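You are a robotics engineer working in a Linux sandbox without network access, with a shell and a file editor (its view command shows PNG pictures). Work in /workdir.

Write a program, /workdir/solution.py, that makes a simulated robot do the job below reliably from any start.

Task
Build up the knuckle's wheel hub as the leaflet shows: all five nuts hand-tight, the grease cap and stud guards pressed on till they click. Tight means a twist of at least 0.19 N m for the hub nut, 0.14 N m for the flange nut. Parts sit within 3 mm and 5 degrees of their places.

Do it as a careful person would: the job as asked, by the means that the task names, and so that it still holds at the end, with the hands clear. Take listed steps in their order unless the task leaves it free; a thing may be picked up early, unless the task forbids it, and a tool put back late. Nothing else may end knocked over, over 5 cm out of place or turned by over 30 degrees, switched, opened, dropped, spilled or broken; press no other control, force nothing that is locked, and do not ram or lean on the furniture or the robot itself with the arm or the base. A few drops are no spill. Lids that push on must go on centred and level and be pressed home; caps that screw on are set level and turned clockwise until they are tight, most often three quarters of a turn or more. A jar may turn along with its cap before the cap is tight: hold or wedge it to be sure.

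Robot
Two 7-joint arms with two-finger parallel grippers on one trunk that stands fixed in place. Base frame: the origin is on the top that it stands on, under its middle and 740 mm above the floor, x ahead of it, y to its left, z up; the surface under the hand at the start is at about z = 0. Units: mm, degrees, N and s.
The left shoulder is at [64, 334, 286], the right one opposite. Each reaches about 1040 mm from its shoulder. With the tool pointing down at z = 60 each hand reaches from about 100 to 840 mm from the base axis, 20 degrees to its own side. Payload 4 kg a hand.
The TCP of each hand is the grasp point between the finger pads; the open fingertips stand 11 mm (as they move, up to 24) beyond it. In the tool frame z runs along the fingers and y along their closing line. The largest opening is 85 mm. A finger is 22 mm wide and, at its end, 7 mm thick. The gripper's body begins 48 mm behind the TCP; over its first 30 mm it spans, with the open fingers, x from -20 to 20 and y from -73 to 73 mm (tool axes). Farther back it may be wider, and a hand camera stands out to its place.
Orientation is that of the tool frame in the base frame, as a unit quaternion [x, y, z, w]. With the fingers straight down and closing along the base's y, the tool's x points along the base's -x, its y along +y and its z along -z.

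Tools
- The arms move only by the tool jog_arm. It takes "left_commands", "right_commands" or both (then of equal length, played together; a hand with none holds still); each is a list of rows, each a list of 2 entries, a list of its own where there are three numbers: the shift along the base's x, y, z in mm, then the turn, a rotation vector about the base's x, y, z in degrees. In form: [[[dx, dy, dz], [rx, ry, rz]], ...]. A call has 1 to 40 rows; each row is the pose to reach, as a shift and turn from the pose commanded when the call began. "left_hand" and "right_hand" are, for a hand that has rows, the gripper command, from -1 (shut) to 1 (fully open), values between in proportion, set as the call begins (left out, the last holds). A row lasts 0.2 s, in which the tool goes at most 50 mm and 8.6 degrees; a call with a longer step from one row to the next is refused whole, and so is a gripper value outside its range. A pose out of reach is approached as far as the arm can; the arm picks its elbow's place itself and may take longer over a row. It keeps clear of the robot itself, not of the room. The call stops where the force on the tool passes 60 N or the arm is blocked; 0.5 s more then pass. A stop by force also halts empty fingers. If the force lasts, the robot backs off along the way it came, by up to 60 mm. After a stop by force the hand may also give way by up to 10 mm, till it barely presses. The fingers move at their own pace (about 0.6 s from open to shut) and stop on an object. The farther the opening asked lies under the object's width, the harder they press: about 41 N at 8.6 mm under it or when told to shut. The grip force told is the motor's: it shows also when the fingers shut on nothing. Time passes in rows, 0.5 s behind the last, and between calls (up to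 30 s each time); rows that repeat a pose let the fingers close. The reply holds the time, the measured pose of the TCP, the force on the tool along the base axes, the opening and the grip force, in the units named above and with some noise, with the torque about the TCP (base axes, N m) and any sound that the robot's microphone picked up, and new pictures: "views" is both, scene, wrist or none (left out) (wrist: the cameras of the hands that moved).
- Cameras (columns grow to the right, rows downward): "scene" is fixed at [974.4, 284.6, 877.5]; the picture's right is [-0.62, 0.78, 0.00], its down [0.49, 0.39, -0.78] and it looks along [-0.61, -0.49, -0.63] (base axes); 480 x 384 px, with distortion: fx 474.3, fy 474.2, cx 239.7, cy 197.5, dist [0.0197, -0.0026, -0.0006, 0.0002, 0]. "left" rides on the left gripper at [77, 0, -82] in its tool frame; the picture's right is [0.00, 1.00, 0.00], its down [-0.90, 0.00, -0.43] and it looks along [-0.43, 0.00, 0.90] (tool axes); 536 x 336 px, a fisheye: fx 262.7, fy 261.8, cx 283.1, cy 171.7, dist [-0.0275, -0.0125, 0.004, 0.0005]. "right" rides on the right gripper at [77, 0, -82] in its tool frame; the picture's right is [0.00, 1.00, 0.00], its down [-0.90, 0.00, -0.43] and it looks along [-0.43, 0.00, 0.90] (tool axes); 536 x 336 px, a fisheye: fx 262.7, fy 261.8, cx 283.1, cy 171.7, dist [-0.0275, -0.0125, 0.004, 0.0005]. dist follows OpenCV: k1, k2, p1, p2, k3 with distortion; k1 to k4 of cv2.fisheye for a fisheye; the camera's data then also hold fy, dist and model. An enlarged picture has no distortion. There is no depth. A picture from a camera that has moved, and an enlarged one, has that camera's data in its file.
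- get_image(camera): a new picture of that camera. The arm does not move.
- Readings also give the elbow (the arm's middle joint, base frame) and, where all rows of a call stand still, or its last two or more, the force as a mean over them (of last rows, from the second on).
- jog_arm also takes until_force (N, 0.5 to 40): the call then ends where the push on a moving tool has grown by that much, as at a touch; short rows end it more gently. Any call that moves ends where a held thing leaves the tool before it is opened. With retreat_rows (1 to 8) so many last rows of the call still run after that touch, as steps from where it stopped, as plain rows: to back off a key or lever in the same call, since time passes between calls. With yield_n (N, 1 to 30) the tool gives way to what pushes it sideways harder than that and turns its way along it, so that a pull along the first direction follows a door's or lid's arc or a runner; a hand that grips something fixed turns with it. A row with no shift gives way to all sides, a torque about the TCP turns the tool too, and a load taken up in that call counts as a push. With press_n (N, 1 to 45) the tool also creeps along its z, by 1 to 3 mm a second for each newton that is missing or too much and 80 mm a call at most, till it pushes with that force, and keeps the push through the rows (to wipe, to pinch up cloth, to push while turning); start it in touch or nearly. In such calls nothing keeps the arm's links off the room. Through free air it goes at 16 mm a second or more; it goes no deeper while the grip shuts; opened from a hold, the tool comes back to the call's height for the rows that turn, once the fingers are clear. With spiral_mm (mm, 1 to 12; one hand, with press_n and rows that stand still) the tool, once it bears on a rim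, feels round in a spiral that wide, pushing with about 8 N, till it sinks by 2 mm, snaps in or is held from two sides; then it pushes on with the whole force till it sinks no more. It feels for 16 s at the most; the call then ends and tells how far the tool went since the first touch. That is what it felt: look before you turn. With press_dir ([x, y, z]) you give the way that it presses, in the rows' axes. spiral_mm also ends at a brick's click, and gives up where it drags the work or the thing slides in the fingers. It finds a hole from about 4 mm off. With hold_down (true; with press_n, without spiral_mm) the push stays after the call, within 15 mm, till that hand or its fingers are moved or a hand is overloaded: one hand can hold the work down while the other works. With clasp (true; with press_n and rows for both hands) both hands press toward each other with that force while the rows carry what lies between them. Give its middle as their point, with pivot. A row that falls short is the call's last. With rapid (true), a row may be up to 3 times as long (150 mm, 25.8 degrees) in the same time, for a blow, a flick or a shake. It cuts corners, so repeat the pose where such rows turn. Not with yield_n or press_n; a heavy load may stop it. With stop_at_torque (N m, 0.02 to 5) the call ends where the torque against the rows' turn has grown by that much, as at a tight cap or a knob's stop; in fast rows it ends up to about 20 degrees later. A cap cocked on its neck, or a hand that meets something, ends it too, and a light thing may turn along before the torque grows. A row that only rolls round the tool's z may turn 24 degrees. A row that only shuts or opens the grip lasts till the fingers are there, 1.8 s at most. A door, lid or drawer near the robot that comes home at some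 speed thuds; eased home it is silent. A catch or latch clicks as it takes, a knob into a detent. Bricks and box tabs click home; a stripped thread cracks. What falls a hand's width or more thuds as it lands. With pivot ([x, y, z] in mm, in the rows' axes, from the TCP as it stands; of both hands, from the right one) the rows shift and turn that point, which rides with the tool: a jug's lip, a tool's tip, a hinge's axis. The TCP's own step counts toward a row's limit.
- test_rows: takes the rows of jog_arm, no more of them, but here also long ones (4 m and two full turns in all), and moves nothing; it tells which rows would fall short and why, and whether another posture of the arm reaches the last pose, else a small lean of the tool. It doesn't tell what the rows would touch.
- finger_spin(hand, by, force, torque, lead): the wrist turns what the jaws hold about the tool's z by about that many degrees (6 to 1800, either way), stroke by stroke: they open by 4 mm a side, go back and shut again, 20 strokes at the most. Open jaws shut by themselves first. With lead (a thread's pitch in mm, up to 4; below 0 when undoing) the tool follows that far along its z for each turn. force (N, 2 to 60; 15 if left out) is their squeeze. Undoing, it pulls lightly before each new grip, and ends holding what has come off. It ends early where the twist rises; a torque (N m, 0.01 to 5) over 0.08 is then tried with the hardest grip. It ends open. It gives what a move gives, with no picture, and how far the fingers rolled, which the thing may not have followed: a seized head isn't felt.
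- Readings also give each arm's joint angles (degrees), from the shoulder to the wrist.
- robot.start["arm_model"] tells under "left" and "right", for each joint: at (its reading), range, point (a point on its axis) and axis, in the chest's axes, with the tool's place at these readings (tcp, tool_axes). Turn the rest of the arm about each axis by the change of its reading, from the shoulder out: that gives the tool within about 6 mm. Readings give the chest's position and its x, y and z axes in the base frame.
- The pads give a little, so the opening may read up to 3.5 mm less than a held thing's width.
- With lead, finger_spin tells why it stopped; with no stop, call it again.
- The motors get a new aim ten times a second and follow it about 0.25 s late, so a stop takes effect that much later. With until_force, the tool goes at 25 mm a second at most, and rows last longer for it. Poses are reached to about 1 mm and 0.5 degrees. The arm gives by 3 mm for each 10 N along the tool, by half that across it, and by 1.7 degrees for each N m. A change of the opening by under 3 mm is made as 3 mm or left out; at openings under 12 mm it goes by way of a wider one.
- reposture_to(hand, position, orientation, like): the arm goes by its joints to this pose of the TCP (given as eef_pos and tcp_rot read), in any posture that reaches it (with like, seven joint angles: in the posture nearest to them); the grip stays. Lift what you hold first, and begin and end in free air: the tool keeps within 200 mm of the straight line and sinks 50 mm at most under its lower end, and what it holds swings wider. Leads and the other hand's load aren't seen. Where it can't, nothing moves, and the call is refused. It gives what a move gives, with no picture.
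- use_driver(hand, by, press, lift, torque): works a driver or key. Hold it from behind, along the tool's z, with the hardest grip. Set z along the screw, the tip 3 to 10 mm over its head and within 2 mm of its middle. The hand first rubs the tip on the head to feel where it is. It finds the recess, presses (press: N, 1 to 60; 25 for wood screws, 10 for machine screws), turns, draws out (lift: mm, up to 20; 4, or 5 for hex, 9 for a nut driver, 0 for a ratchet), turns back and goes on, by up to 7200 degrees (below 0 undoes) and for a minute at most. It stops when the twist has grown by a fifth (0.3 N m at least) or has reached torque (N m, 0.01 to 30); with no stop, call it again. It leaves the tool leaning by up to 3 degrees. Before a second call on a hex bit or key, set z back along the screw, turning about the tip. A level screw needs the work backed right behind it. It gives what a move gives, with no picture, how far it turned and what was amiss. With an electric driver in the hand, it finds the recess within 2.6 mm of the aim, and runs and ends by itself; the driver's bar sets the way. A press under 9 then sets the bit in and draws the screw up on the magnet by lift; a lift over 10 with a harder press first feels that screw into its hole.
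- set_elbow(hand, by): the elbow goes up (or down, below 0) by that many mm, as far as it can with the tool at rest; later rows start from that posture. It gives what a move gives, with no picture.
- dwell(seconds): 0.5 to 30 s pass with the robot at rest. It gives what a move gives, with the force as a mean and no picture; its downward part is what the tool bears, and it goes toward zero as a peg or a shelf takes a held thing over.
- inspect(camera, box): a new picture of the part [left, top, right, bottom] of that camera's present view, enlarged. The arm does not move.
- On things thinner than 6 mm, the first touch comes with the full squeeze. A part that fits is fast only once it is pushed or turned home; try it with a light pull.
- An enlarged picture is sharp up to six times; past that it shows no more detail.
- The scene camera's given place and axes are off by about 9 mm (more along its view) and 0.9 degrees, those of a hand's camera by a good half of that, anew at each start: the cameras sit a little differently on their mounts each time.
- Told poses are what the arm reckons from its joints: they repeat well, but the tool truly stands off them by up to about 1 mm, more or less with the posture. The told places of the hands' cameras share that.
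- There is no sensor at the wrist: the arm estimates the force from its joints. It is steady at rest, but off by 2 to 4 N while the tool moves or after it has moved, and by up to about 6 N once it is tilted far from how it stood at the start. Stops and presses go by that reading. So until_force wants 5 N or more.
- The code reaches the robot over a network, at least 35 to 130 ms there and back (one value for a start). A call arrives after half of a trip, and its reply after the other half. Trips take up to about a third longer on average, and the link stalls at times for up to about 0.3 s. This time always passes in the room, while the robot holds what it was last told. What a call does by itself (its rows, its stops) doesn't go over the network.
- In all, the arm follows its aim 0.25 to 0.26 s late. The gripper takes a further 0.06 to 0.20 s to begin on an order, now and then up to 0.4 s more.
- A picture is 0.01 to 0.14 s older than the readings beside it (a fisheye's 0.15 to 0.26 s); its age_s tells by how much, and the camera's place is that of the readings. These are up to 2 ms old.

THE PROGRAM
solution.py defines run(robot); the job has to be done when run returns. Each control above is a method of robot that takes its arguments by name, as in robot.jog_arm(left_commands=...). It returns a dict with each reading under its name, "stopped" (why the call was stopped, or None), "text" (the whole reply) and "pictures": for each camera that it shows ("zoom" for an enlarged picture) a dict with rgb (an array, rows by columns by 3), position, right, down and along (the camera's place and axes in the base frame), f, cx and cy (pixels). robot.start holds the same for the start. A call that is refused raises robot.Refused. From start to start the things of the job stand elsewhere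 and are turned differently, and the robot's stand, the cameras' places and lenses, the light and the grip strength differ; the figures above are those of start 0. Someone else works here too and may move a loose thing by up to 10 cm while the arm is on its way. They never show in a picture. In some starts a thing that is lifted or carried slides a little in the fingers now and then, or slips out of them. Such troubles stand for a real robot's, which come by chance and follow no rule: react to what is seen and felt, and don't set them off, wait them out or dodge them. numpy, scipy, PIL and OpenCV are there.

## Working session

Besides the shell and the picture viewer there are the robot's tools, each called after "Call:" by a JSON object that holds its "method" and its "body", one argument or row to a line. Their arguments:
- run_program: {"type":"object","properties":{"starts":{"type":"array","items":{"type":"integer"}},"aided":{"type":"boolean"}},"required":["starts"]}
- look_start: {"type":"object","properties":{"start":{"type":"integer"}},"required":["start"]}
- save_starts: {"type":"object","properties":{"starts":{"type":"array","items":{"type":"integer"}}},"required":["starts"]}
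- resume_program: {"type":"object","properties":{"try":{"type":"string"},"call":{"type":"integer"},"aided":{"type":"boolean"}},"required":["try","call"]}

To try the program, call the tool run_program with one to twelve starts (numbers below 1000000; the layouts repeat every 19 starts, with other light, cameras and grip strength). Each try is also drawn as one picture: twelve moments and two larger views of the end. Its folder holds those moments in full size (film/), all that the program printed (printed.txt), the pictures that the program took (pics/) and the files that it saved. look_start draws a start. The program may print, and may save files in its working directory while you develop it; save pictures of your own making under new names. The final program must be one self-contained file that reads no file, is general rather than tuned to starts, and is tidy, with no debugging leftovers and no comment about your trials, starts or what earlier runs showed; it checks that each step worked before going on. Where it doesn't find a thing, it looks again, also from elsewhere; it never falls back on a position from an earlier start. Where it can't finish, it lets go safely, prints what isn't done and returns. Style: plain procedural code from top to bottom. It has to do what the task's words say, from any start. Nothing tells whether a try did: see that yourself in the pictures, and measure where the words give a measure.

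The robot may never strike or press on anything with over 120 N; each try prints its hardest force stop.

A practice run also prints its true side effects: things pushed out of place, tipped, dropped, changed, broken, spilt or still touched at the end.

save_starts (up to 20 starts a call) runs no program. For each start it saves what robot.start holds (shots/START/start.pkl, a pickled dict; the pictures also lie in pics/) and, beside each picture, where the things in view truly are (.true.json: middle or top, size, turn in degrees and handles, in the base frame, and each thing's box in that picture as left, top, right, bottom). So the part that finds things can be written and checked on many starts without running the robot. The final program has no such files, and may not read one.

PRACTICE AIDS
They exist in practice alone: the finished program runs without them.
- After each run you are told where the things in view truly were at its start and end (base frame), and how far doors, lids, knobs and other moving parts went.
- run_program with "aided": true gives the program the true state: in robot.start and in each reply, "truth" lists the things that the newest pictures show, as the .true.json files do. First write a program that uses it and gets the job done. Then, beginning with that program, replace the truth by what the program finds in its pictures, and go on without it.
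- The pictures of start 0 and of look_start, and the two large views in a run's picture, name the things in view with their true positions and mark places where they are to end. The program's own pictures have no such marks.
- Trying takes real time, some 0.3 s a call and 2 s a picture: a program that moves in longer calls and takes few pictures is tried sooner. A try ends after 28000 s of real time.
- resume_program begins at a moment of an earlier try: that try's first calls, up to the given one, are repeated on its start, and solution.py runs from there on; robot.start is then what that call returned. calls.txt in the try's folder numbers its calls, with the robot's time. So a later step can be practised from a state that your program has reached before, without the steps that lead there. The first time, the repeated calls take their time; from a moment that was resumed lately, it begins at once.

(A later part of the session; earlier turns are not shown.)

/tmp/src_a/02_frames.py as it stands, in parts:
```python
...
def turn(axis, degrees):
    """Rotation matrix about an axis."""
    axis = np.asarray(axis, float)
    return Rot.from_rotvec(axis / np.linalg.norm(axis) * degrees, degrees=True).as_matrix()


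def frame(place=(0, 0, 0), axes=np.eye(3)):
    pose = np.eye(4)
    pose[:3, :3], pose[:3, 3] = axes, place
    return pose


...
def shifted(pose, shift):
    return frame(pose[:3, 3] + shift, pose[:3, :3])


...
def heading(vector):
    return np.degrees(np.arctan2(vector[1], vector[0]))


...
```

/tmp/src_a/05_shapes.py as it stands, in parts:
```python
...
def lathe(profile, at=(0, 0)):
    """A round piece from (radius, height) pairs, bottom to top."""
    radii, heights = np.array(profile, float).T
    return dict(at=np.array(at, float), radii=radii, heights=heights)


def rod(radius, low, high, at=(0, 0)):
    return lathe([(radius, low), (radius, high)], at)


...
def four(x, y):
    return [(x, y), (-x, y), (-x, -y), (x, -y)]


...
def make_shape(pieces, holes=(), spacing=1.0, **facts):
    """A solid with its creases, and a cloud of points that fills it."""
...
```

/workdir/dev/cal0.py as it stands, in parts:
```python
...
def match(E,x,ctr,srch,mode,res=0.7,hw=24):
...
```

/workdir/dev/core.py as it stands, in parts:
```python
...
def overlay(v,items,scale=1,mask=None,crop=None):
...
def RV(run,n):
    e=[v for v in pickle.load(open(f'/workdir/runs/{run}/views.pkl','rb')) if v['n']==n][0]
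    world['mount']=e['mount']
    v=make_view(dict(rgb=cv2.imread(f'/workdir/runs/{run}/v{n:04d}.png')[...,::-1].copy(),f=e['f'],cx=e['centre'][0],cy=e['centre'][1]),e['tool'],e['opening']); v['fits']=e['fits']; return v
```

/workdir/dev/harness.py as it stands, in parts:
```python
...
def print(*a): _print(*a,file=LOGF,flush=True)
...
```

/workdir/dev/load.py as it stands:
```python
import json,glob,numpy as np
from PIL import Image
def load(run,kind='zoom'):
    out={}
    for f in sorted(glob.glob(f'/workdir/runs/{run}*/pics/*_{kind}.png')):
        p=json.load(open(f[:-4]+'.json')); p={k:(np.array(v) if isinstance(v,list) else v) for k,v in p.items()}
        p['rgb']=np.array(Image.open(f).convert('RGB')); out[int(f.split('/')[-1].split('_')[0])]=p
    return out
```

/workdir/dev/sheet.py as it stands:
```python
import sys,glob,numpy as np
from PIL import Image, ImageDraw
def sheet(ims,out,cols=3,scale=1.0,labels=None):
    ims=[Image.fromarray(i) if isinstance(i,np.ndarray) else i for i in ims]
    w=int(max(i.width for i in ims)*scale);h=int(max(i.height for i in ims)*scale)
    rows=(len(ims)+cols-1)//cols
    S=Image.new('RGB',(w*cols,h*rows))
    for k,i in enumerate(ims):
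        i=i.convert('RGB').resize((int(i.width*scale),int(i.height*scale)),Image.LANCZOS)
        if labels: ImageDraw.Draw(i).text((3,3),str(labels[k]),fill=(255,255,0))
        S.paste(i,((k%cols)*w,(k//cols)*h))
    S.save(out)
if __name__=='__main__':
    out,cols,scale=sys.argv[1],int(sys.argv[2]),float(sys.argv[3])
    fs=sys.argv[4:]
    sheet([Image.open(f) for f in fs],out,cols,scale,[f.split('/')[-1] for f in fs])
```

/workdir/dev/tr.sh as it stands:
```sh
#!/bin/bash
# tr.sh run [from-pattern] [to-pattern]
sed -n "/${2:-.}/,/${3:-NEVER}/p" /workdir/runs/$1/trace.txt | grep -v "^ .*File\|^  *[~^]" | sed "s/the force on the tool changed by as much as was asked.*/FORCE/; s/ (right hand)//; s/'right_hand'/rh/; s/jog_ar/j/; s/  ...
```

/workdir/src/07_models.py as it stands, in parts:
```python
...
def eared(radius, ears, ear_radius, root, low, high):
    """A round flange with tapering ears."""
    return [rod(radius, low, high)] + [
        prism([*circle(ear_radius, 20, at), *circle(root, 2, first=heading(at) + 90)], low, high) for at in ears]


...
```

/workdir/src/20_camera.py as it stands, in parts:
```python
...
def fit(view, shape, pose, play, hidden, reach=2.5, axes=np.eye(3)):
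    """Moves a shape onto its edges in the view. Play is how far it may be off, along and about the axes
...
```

```bash
cd /workdir; dev/tr.sh 021_start31 "=== step 10" | grep -v "look$" | cut -c1-170 | head -60; echo; dev/tr.sh 021_start30 "=== step 10" | grep -v "look$" | cut -c1-170 | head -50
```

```text
=== step 10 call 396 wall 1599 hub
397 j 3 t1512 [370.8 -300.5 430.8] F [0.2 -0.6 0.9] op 65.6 0 q3 -4 
 PICK hub [285.4 215.5 1.2] yaw 119.7 axis [0.2 -0.1] tilt 0 slant 0 askew 0
398 repost 0 t1515 [250.9 100. 429.9] F [0.2 -0.6 0.1] op 65.6 0 q3 -2 
399 j 14 {rh: 0.32} t1518 [280.6 193.2 168.] F [-0.6 -0.1 0.1] op 56.4 0 q3 -2 
 TRUTH wheel hub [305.0, 230.0, 34.0] 150.0 59 [-25.0, 93.0]
 GONE hub [285.4 215.5 1.2]
 NEW hub [279.3 245.5 16.5] tilt 57 s 1.41
Going on after trouble with the hub: the hub is no longer where it was
401 j 13 t1523 [250.7 100.3 428.5] F [0.3 -0.6 -0.4] op 56.4 0 q3 -2 
 PICK hub [279.3 245.5 16.5] yaw -30.0 axis [41.6 -24.5] tilt 57 slant 47 askew 10
402 j 9 t1526 [407.9 -14.7 431.1] F [0.2 0.1 1.3] op 56.4 0 q3 12 
403 j 18 {rh: 0.32} t1530 [341. 173.8 139.7] F [-0.4 -1.7 0.8] op 56.4 0 q3 0 
 TRUTH wheel hub [305.0, 230.0, 34.0] 150.0 59 [-25.0, 93.0]
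405 j 6 t1533 [334.8 213.5 78.9] F [0.8 -0.3 -1.4] op 56.4 0 q3 -5 
406 j 2 t1534 [335. 213.4 78.5] F [0.5 -0.6 -1.7] op 56.4 0 q3 -5 
407 j 3 {'until_force': 14} t1536 [334.4 212.3 58.3] F [1. -1.4 -0.5] op 56.4 0 q3 -5 
408 j 1 {rh: -1.0} t1537 [334.5 212.4 58.4] F [1. -1.2 -0.8] op 46.0 43 q3 -5 
409 j 3 t1539 [334.6 213.7 89.] F [0.1 -1.9 -8.2] op 46.0 42 q3 -5 
 TRUTH wheel hub [313.0, 226.0, 55.0] 150.0 23 [2.0, 107.0]
 INHAND hub shift [0.8 0. 0.4] turn [-0.1 0.4 0.] rel [-36.4 546.7 46.4] yaw -29.5 axis [41.8 -24.7] q 0.17
411 j 32 t1547 [314.1 -298.8 376.5] F [0.8 -0.3 -5.4] op 46.0 43 q3 5 
 TRUTH wheel hub [314.0, -313.0, 337.0] 90.0 30 [281.0, 393.0]
 INHAND hub shift [-0.2 -0. -0.1] turn [0.1 0.1 0.3] rel [-0.5 -0. 299.7] yaw -90.2 axis [-0. -0.2] q 0.18
413 j 2 t1548 [315.3 -298.1 376.7] F [0.5 0.4 -5.3] op 46.0 42 q3 5 
414 j 23 {'until_force': 10} t1551 [315.8 -299.2 342.4] F [0.7 -2. -3.3] op 46.0 42 q3 4 stopped in row 12: FORCE
 TRUTH wheel hub [316.0, -317.0, 306.0] 90.0 42 [247.0, 364.0]
 INHAND hub shift [-0.2 0. -0.1] turn [0.1 0.1 -0.7] rel [1.8 -0.9 265.7] yaw -89.2 axis [-0.5 0.4] q 0.16
416 j 2 {'press_n': 12, 'spiral_mm': 4, 'press_dir': [-0.0, -0.0, -1.0]} t1568 [317.9 -307.2 337.9] F [6. -2.8 0.8] op 46.0 42 q3 4 the right tool went since the first to
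417 j 14 {'until_force': 10} t1570 [316.7 -307.1 338.1] F [2. -1.4 -5.4] op 46.0 43 q3 4 stopped in row 3: FORCE
 TRUTH wheel hub [317.0, -323.0, 299.0] 90.0 33 [242.0, 355.0]
 INHAND hub shift [-0.4 0.1 -0.3] turn [0.1 0.1 -0.2] rel [2.8 -9.1 261.6] yaw -89.2 axis [-0.7 1.1] q 0.23
419 j 3 t1571 [314.6 -306. 376.5] F [1.1 0.4 -6.1] op 46.0 43 q3 4 
 TRUTH wheel hub [315.0, -320.0, 336.0] 90.0 28 [281.0, 391.0]
 INHAND hub shift [-0.2 -0.1 -0.1] turn [-0. 0. 0.4] rel [-0.2 -7.5 300.1] yaw -89.6 axis [-0. 0.9] q 0.23
421 j 2 t1573 [315.2 -299.9 376.4] F [0.9 0.2 -5.3] op 46.0 42 q3 4 
422 j 23 {'until_force': 10} t1576 [316.1 -300.2 340.1] F [1.2 -1.9 -3.6] op 46.0 43 q3 3 stopped in row 12: FORCE
 TRUTH wheel hub [316.0, -319.0, 304.0] 90.0 43 [245.0, 362.0]
 INHAND hub shift [0.7 0.1 0.3] turn [0.1 0.6 -0.1] rel [1.5 -1.8 263.6] yaw -89.9 axis [-0.2 1.] q 0.18
424 j 2 {'press_n': 12, 'spiral_mm': 4, 'press_dir': [-0.0, -0.0, -1.0]} t1593 [315.9 -299.7 339.6] F [-0.5 -3.8 1.7] op 46.0 42 q3 2 the right tool went since the first 
425 j 14 {'until_force': 10} t1594 [316. -299.8 339.4] F [0.5 -2.5 -3.5] op 46.0 42 q3 2 stopped in row 3: FORCE
 TRUTH wheel hub [316.0, -320.0, 303.0] 91.0 44 [243.0, 363.0]
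 INHAND hub shift [-0.3 0.1 -0.1] turn [-0.2 -0.2 -0.6] rel [0.7 -1. 262.9] yaw -89.0 axis [0.5 0.7] q 0.18
427 j 3 t1596 [316.7 -299.5 377.] F [0.7 -0.8 -6.7] op 46.0 43 q3 2 
 TRUTH wheel hub [316.0, -314.0, 337.0] 91.0 27 [281.0, 392.0]
 INHAND hub shift [-0. -0. 0.] turn [-0.1 -0.2 -0.2] rel [1.7 -0.1 300.5] yaw -88.9 axis [0.4 0.] q 0.24
429 j 2 t1598 [314.6 -299.1 376.6] F [0.4 -0.9 -5.6] op 46.0 43 q3 2 
430 j 23 {'until_force': 10} t1600 [314.7 -300.1 339.7] F [-1. -3.2 -3.9] op 46.0 43 q3 1 stopped in row 12: FORCE
 TRUTH wheel hub [314.0, -320.0, 303.0] 90.0 42 [244.0, 362.0]
 INHAND hub shift [0.6 0. 0.1] turn [0.2 0.7 -0.3] rel [0.2 -2.1 263.1] yaw -89.8 axis [-0.1 1.4] q 0.18
432 j 2 {'press_n': 12, 'spiral_mm': 4, 'press_dir': [-0.0, -0.0, -1.0]} t1618 [314.3 -298.5 339.1] F [-3.9 -4.5 3.4] op 45.6 42 q3 0 the right tool went since the first 
433 j 14 {'until_force': 10} t1619 [315.2 -298.1 338.9] F [-0.9 -1.4 -5.2] op 45.6 41 q3 0 stopped in row 3: FORCE
 TRUTH wheel hub [315.0, -319.0, 303.0] 99.0 44 [240.0, 367.0]
 INHAND hub shift [-0.2 0.1 -0.] turn [-0.1 -0.3 -0.7] rel [0.2 0.4 262.3] yaw -88.9 axis [0.3 0.8] q 0.18
435 j 3 t1621 [316.2 -296.7 376.8] F [-0.5 -0.5 -5.8] op 45.6 41 q3 0 
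Going on after trouble with the hub: the hub does not go onto its seat
436 j 29 t1628 [385.3 -609.4 106.5] F [0.7 -0.6 -6.6] op 45.6 41 q3 23 
437 j 8 {'until_force': 8} t1631 [384.4 -609. 74.5] F [2.2 0.2 -6.3] op 45.6 42 q3 21 
438 j 1 {rh: 0.27} t1632 [384.8 -608.9 74.9] F [1.3 1.2 0.7] op 54.4 0 q3 21 
439 j 19 t1637 [384.6 -562.9 429.2] F [0.6 0.9 1.] op 54.4 0 q3 26 

=== step 10 call 399 wall 1510 hub
400 j 3 t1442 [375.7 -303.1 430.5] F [-0.8 0.5 -0.5] op 65.6 0 q3 -10 
 PICK hub [296.7 -112.3 14.1] yaw -130.9 axis [-38.2 -24.4] tilt 52 slant 39 askew 90
401 repost 0 t1447 [366.2 26.3 430.8] F [-0.7 0.4 1.] op 65.6 0 q3 -1 
402 j 18 {rh: 0.32} t1451 [290.8 -63.1 105.7] F [-2. 0.4 1.2] op 55.6 0 q3 0 
 TRUTH wheel hub [273.0, -127.0, 36.0] 49.0 54 [-29.0, 101.0]
404 j 6 t1455 [285.6 -103.8 64.8] F [-5. 24.5 21.3] op 66.4 24 q3 0 
405 j 2 t1456 [288.1 -122.4 48.8] F [-1. 15.3 5.7] op 76.8 13 q3 1 
406 j 2 t1457 [287.4 -120.8 54.8] F [3.2 5.6 4.1] op 68.0 14 q3 1 
407 j 3 {'until_force': 14} t1458 [288. -119.1 53.5] F [-0.9 2.4 4.2] op 64.8 12 q3 1 stopped in row 2: FORCE
Going on after trouble with the hub: the fingers touched something at the hub
408 j 23 t1459 [285.8 -90.4 78.5] F [-1.4 1.5 -0.9] op 57.2 0 q3 0 stopped in row 4: the held thing left the tool
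Going on after trouble with the hub: stopped in row 4: the held thing left the tool; the commanded pose is now the measured one
409 j 20 t1464 [366.9 26.2 430.6] F [-1.6 2.1 0.5] op 55.6 0 q3 -2 
410 j 7 t1466 [314.1 -11.6 430.5] F [-0.9 0. 1.2] op 55.6 0 q3 -11 
411 j 4 t1467 [299.7 -89.5 359.] F [-1.9 1.7 0.5] op 55.6 0 q3 -10 
 TRUTH wheel hub [261.0, -128.0, 36.0] 31.0 51 [-27.0, 99.0]
 NEW hub [287.2 -117.5 13.8] tilt 51 s 1.37
413 j 3 t1471 [313.8 -11. 430.] F [-1. 0.2 -0.1] op 55.6 0 q3 -12 
414 j 2 t1472 [318.3 41. 430.7] F [-1.6 -0.1 -0.3] op 55.6 0 q3 -11 
415 j 4 t1474 [318.6 -39.1 342.8] F [-0.3 0.8 0.9] op 55.6 0 q3 -10 
 TRUTH wheel hub [261.0, -128.0, 36.0] 31.0 51 [-27.0, 99.0]
417 j 3 t1478 [317.8 41.1 430.3] F [-1.7 0.3 1.6] op 55.6 0 q3 -12 
418 repost 0 t1482 [352.9 -81.1 431.1] F [-0.7 0.3 0.9] op 55.6 0 q3 3 
419 j 4 t1483 [300.1 -89.6 359.2] F [-1. 1.3 0.] op 55.6 0 q3 1 
 TRUTH wheel hub [261.0, -128.0, 36.0] 31.0 51 [-27.0, 99.0]
421 j 3 t1486 [352.6 -81.2 430.7] F [-0.8 0.1 -0.2] op 55.6 0 q3 2 
 PICK guard [195.4 -150.3 0.1] yaw 0.0 axis [0. 0.] tilt 0 slant 10 askew 10
422 j 6 t1491 [235. -110.5 429.7] F [-0.7 0.9 0.9] op 55.6 0 q3 -5 
423 j 15 {rh: -0.36} t1494 [203.5 -142. 130.2] F [-0.4 0.7 1.9] op 26.8 0 q3 -8 
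 TRUTH wheel hub [261.0, -128.0, 36.0] 31.0 51 [-27.0, 99.0]
425 j 7 t1498 [195.6 -145.2 51.9] F [-0.9 -0.2 1.] op 26.8 0 q3 1 
426 j 3 {'until_force': 14} t1499 [195.3 -147.3 32.] F [-1.2 0.5 1.5] op 26.8 0 q3 3 
427 j 1 {rh: -1.0} t1500 [195.3 -147.1 32.] F [-1.3 0.6 1.] op 16.8 31 q3 2 
428 j 3 t1501 [195.2 -146. 61.1] F [-1.6 -0.2 0.1] op 16.8 31 q3 0 
 TRUTH wheel hub [261.0, -128.0, 36.0] 31.0 51 [-27.0, 99.0]
 INHAND guard shift [-0.7 -0.1 -1.1] turn [-0.1 2.5 0.3] rel [-117.4 148. 31.6] yaw 4.2 axis [-9.3 8.2] q 0.75
430 j 20 t1507 [312.3 141.7 59.9] F [0. 1.2 1.2] op 16.8 31 q3 -6 
431 j 8 {'until_force': 8} t1509 [313. 141. 30.9] F [-1. -0.6 6.4] op 16.8 31 q3 -6 
432 j 1 {rh: -0.41} t1511 [313. 140.9 30.8] F [-0.6 0.5 0.4] op 24.8 0 q3 -6 
433 j 22 t1516 [298. 74.9 428.] F [-0.4 1.3 0.1] op 24.8 0 q3 -6 
 PICK guard [403.1 -60.9 -0.2] yaw -0.8 axis [0. 0.] tilt 0 slant 0 askew 0
434 j 5 t1518 [403. -61.2 430.1] F [-0.8 0.6 -0.3] op 24.8 0 q3 -5 
435 j 15 {rh: -0.36} t1522 [403.1 -60.1 121.9] F [-0.4 -0.2 1.5] op 28.0 0 q3 -4 
 TRUTH wheel hub [261.0, -128.0, 36.0] 31.0 51 [-27.0, 99.0]
437 j 5 t1525 [402.4 -60. 49.5] F [-0.3 -0.4 0.6] op 28.0 0 q3 -3 
438 j 3 {'until_force': 14} t1526 [403.4 -60.1 29.3] F [-1. -0.5 0.3] op 28.0 0 q3 -3 
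439 j 1 {rh: -1.0} t1527 [403.4 -60.2 29.3] F [-1. -0.5 0.4] op 16.8 30 q3 -3 
440 j 3 t1528 [402.7 -59.7 58.7] F [-0.8 1.3 1.] op 16.8 31 q3 -4 
 TRUTH wheel hub [261.0, -128.0, 36.0] 31.0 51 [-27.0, 99.0]
```

```bash
cd /workdir; export OMP_NUM_THREADS=1 OPENBLAS_NUM_THREADS=1; grep -B2 "ONSEAT hub " runs/021_start24/trace.txt | grep -v "^--" | cut -c1-150 | head -8; cat > /tmp/h.py <<'E'
exec(open('/workdir/dev/core.py').read())
ims=[]
for run,n in (('021_start24',343),('021_start21',354)):
    s=pickle.load(open(f'/workdir/runs/{run}/cp11.pkl','rb'))
    v=RV(run,n); k,a,b=v['fits'][0]
    P=frame([*b[:2,3],212],turn(Z,heading(b[:3,0]))); print(b[:3,3])
    ims.append(overlay(v,[('hub',b)],2))
cv2.imwrite('/tmp/s.png',np.hstack([cv2.resize(i,(900,int(900*i.shape[0]/i.shape[1])))[:800] if 0 else cv2.resize(i,(900,900)) for i in ims])[...,::-1]); print([i.shape for i in ims])
E
python3 /tmp/h.py
```

```text
325 look
   TRUTH wheel hub [314.0, -300.0, 250.0] 90.0 0 [212.0, 288.0]
   ONSEAT hub ('[ -0.2  -0.2 215.7] yaw -0.0 axis [0.1 0.2]', array([3.7, 0.3, 0.2])) q 0.60
343 look
   TRUTH wheel hub [315.0, -300.0, 250.0] 90.0 0 [212.0, 288.0]
   ONSEAT hub ('[ -0.3   0.2 215.4] yaw 0.0 axis [0.3 0.1]', array([3.4, 0.4, 0.3])) q 0.60
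472 look
   TRUTH hub nut [321.0, -293.0, 290.0] -62.0 59 [271.0, 309.0]
[ 314.66 -299.87  215.42]
[ 315.19 -199.99  214.36]
[(1072, 1072, 3), (1072, 1072, 3)]
```

View /tmp/s.png

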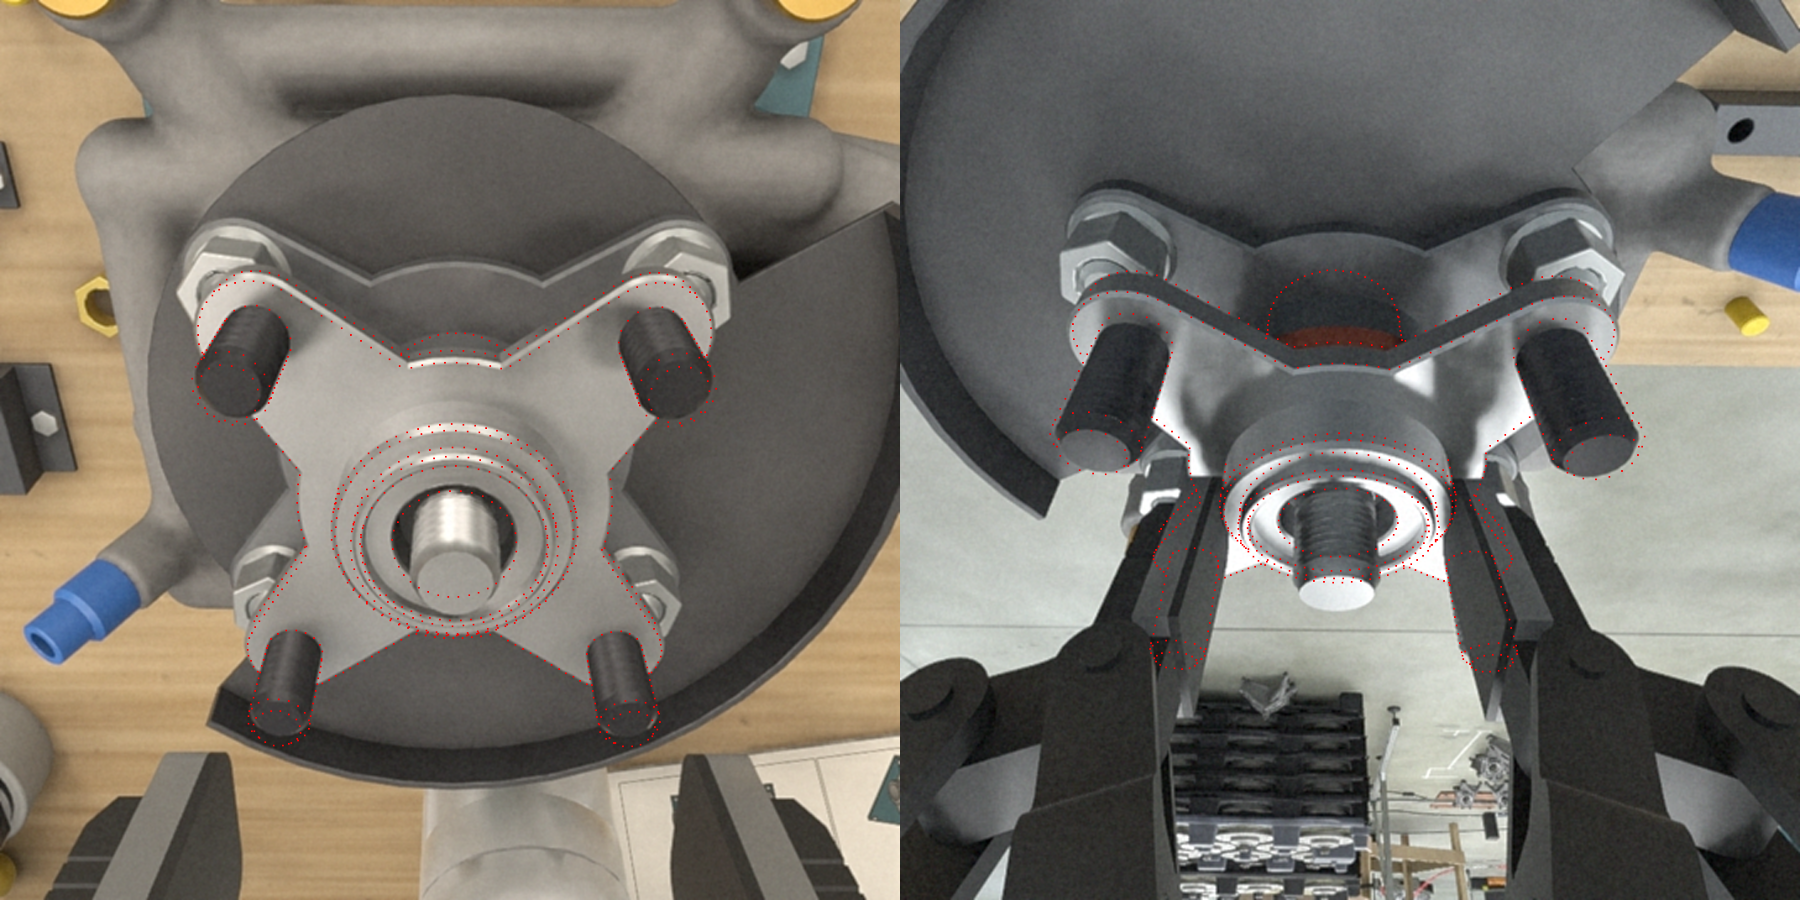

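```bash
cd /workdir; export OMP_NUM_THREADS=1 OPENBLAS_NUM_THREADS=1; cat > /tmp/h.py <<'E'
exec(open('/workdir/dev/core.py').read())
vs=[]
for run,n in (('021_start24',343),('021_start24',325),('021_start21',354),('021_start21',359),('021_start21',351),('021_start21',349)):
    v=RV(run,n); vs.append((v,v['fits'][0][2]))
def hub(lo=46,hi=52,b=62,top=65.7,rec=64,st=76,w=34.6,R=30.6,er=10.2,root=19.5,br=23,rr=19,ri=17.2,sr=6):
    W=four(w,w)
    return make_shape([lathe([(18, 0), (18, lo), (br, lo), (br, b-.8), (br-.8, b), (rr, b), (rr, top)])]
        + eared(R, W, er, root, lo, hi) + [lathe([(sr, hi), (sr, st-1.8), (sr-1.4, st)], at) for at in W],
        [rod(11.5, 0, rec), rod(ri, rec, top)], 2.0, sunk=46)
def ev(**k):
    sh=hub(**k); out=[]
    for v,P in vs:
        P=shifted(P,-2*Z)
        for r in (1.5,1): P,q=fit(v,sh,P,[1,1,2,2,2,4],v['fingers'],r)
        out.append((P[2,3],q))
    out=np.array(out); return out
best=dict(lo=48,hi=54,b=62,top=65.7,rec=64,st=76,w=34.6,R=30.6,er=10.2,root=19.5,br=23,rr=19,ri=17.2,sr=6)
print('old',ev().T); cur=ev(**best); print(cur.T); cur=cur[:,1].mean()
for it in range(2):
  for k in best:
    if k=='st': continue
    for d in ((.5,-.5) if it==0 else (.25,-.25)):
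        moved=False
        while True:
            t=dict(best); t[k]+=d; e=ev(**t)[:,1].mean()
            if e>cur+.002: best,cur,moved=t,e,True
            else: break
        if moved: break
  print(best,cur,ev(**best).T,flush=True)
E
time python3 /tmp/h.py
```

```text
old [[213.91 214.11 212.28 214.11 298.58   1.87]
 [  0.6    0.6    0.5    0.6    0.39   0.45]]
[[213.2  213.34 212.39 213.25 298.68   1.58]
 [  0.62   0.63   0.51   0.62   0.48   0.49]]
{'lo': 47.5, 'hi': 54.5, 'b': 62, 'top': 65.7, 'rec': 64, 'st': 76, 'w': 34.6, 'R': 30.1, 'er': 10.2, 'root': 20.0, 'br': 23, 'rr': 19, 'ri': 17.2, 'sr': 6} 0.622369657119505 [[213.32 213.45 212.39 213.38 299.16   2.06]
 [  0.64   0.64   0.61   0.63   0.6    0.62]]
{'lo': 47.5, 'hi': 54.25, 'b': 62, 'top': 65.7, 'rec': 64, 'st': 76, 'w': 34.6, 'R': 30.1, 'er': 10.45, 'root': 19.75, 'br': 23, 'rr': 19, 'ri': 17.2, 'sr': 6} 0.6419167091981545 [[213.13 213.25 212.35 213.24 299.06   2.  ]
 [  0.65   0.65   0.63   0.64   0.63   0.65]]
real	0m38.954s
user	0m38.683s
sys	0m0.228s
```

```bash
cd /workdir; python3 - <<'E'
import re,glob,collections,numpy as np
d=collections.defaultdict(list); o=collections.defaultdict(list)
for f in glob.glob('runs/021_*/trace.txt'):
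    for l in open(f):
        m=re.match(r' +INHAND (.*?) shift.* q ([\d.]+)',l)
        if m: d[m[1]].append(float(m[2]))
        m=re.match(r' +ONSEAT (.*?) (None|\().* q ([\d.]+)',l)
        if m: o[m[1],m[2]].append(float(m[3]))
for k,v in d.items(): print(k,len(v),np.percentile(v,[0,5,25,50,100]).round(2))
for k,v in sorted(o.items()): print(k,len(v),min(v),max(v))
E
cat /tmp/q.py; cat /tmp/why.py; grep -n "ONSEAT washer" runs/021_*/trace.txt | cut -c1-140; grep -B2 "ONSEAT washer" runs/021_*/trace.txt | grep look
```

```text
bush 31 [0.55 0.64 0.67 0.73 0.79]
sensor 16 [0.59 0.6  0.68 0.7  0.82]
shield 17 [0.28 0.38 0.5  0.68 0.8 ]
bearing 13 [0.52 0.52 0.54 0.59 0.62]
flange nut 52 [0.5  0.53 0.58 0.61 0.71]
seal 13 [0.55 0.56 0.58 0.6  0.63]
hub 54 [0.16 0.17 0.19 0.24 0.57]
washer 19 [0.51 0.51 0.54 0.54 0.67]
hub nut 10 [0.6  0.62 0.66 0.68 0.73]
cap 3 [0.73 0.74 0.78 0.83 0.87]
guard 14 [0.71 0.72 0.76 0.78 0.86]
('bearing', '(') 4 0.58 0.61
('bush', '(') 8 0.76 0.84
('cap', '(') 1 0.85 0.85
('flange nut', '(') 32 0.49 0.67
('flange nut', 'None') 2 0.19 0.21
('guard', '(') 3 0.69 0.72
('guard', 'None') 2 0.28 0.29
('hub', '(') 4 0.58 0.6
('hub', 'None') 12 0.22 0.25
('hub nut', '(') 2 0.7 0.71
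('hub nut', 'None') 16 0.25 0.31
('seal', '(') 4 0.61 0.68
('seal', 'None') 1 0.27 0.27
('sensor', '(') 4 0.8 0.83
('shield', '(') 4 0.75 0.79
('shield', 'None') 1 0.32 0.32
('washer', '(') 3 0.49 0.62
exec(open('/tmp/why.py').read().replace("__name__=='__main__'","False"))
CASES=[(0,'sensor',(231,-255)),(0,'flange nut',(65,48)),(1,'sensor',(195,176)),(2,'hub',(232,-55)),(2,'cap',(82,-102)),(6,'flange nut',(178,-164)),(8,'guard',(55,-99)),(9,'sensor',(0,0)),(9,'hub',(0,0)),(10,'flange nut',(70,-87)),(11,'sensor',(0,0)),(11,'hub',(298,-113)),(12,'sensor',(205,-283)),(17,'bush',(101,-40)),(18,'guard',(265,-166))]
for i in map(int,sys.argv[1:]):
    s,kind,xy=CASES[i]; t,seat=upto(s,kind,np.array(xy)); t0=time.time()
    for rep in range(3):
        way=plan_pick(t,seat,lambda g:True)
        if way is None: print(i,s,kind,'NONE %.0fs'%(time.time()-t0)); why(s,kind,xy) if rep==0 else 0; break
        held=np.linalg.inv(way[0])@t['pose']; forget(t)
        w2,st,c2=way_in(kind,seat,held,surroundings(),arm_terms(way[0])[5])
        print(i,s,kind,pr(t['pose']).round(),'slant %.0f head %.0f askew %.0f'%(angle_between(way[0][:3,2],-Z),heading(-way[0][:3,2]),angle_between(held[:3,2],-Z)),'held',held[:3,3].round(),'lift',(way[3]-way[0])[2,3].round(),'room %.1f'%hand_room(way[0],GRIPS[kind][2]+10,surroundings()['points']),'seat %.1f'%c2,'%.0fs'%(time.time()-t0),flush=True)
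        if w2 is not None: break
        readings.update(right_eef_pos=way[3][:3,3],right_tcp_rot=Rot.from_matrix(way[3][:3,:3]).as_quat())
        w=plan_set_down(kind,held)
        if w is None: print('   no set down'); break
        t=dict(kind=kind,pose=w[0]@held); things.append(t)
exec(open('/workdir/dev/core.py').read())
from collections import Counter
def upto(s,kind,xy):
    load_layout(s)
    t=min([t for t in things if t['kind']==kind],key=lambda t:np.linalg.norm(t['pose'][:2,3]-xy))
    first=True
    for k,seat in STEPS:
        seat=world['knuckle']@seat
        c=[o for o in things if o['kind']==k and o is not t]
        if k==kind and not c: return t,seat
        if c: forget(c[0])
        fitted.append(dict(kind=k,pose=seat))
def bodies(skip):
    b=[(n,sh,world['knuckle']) for n,sh in (('knuckle',KNUCKLE),('spindle',SPINDLE),('plate',PLATE))]+[('trunk',TRUNK,np.eye(4))]
    b+=[(t['kind']+str(t['pose'][:2,3].round().astype(int)),SHAPES[t['kind']],t['pose']) for t in things if t is not skip]
    b+=[('F'+t['kind'],SHAPES[t['kind']],t['pose']) for t in fitted]
    out=[]
    for n,sh,P in b:
        p=placed(P,sh['skin']); out.append((n,p[np.argsort(p[:,2])]))
    return out
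def why(s,kind,xy):
    t,seat=upto(s,kind,np.array(xy)); print('==',s,kind,pr(t['pose']))
    scene=surroundings(t); B=bodies(t); own=placed(t['pose'],SHAPES[kind]['skin']); own=own[np.argsort(own[:,2])]
    C=Counter(); rows=[]; w=GRIPS[kind][2]+10
    for cost,g in grasps_of(t):
        held=np.linalg.inv(g)@t['pose']
        if joints_for(g)[1]<4: C['joints']+=1; continue
        if hand_room(g,w,own)<0.3: C['own']+=1; continue
        a=arm_room(g,scene,None); r=hand_room(g,w,scene['points'])
        if a<1: C['arm']+=1; continue
        if r<1:
            bad=tuple(n for n,p in B if hand_room(g,w,p)<1); C[bad if len(bad)<3 else 'many']+=1; continue
        way,c=way_out(g,kind,held,scene,30)
        if way is None: C['wayout']+=1; rows.append((r,a,g)); continue
        C['ok']+=1
    print(C.most_common(12))
    for r,a,g in sorted(rows,key=lambda x:-x[0])[:3]: print('  wayout fails: room',round(r,1),round(a,1),'yaw',round(heading(g[:3,0])),'axis',g[:3,2])
if __name__=='__main__':
  for a in [(0,'sensor',(231,-255)),(0,'flange nut',(65,48)),(2,'hub',(232,-55)),(2,'cap',(82,-102)),(6,'flange nut',(178,-164)),(10,'flange nut',(70,-87)),(11,'hub',(298,-113)),(12,'sensor',(205,-283)),(17,'bush',(101,-40)),(18,'guard',(265,-166))]: why(*a)
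runs/021_start21/trace.txt:620:   ONSEAT washer ('[ -1.8  -0.  275. ] yaw -0.0 axis [-0.9 -0.8]', array([-1. ,  1.8,  1.2])) q 0.62
runs/021_start24/trace.txt:622:   ONSEAT washer ('[  2.2   0.4 281. ] yaw 0.1 axis [1.3 0.1]', array([5. , 2.2, 1.3])) q 0.50
runs/021_start24/trace.txt:637:   ONSEAT washer ('[  1.7   0.4 278.4] yaw 0.0 axis [-1.1  0.6]', array([2.4, 1.7, 1.2])) q 0.49
runs/021_start21/trace.txt-440 look
runs/021_start24/trace.txt-441 look
runs/021_start24/trace.txt-453 look
```

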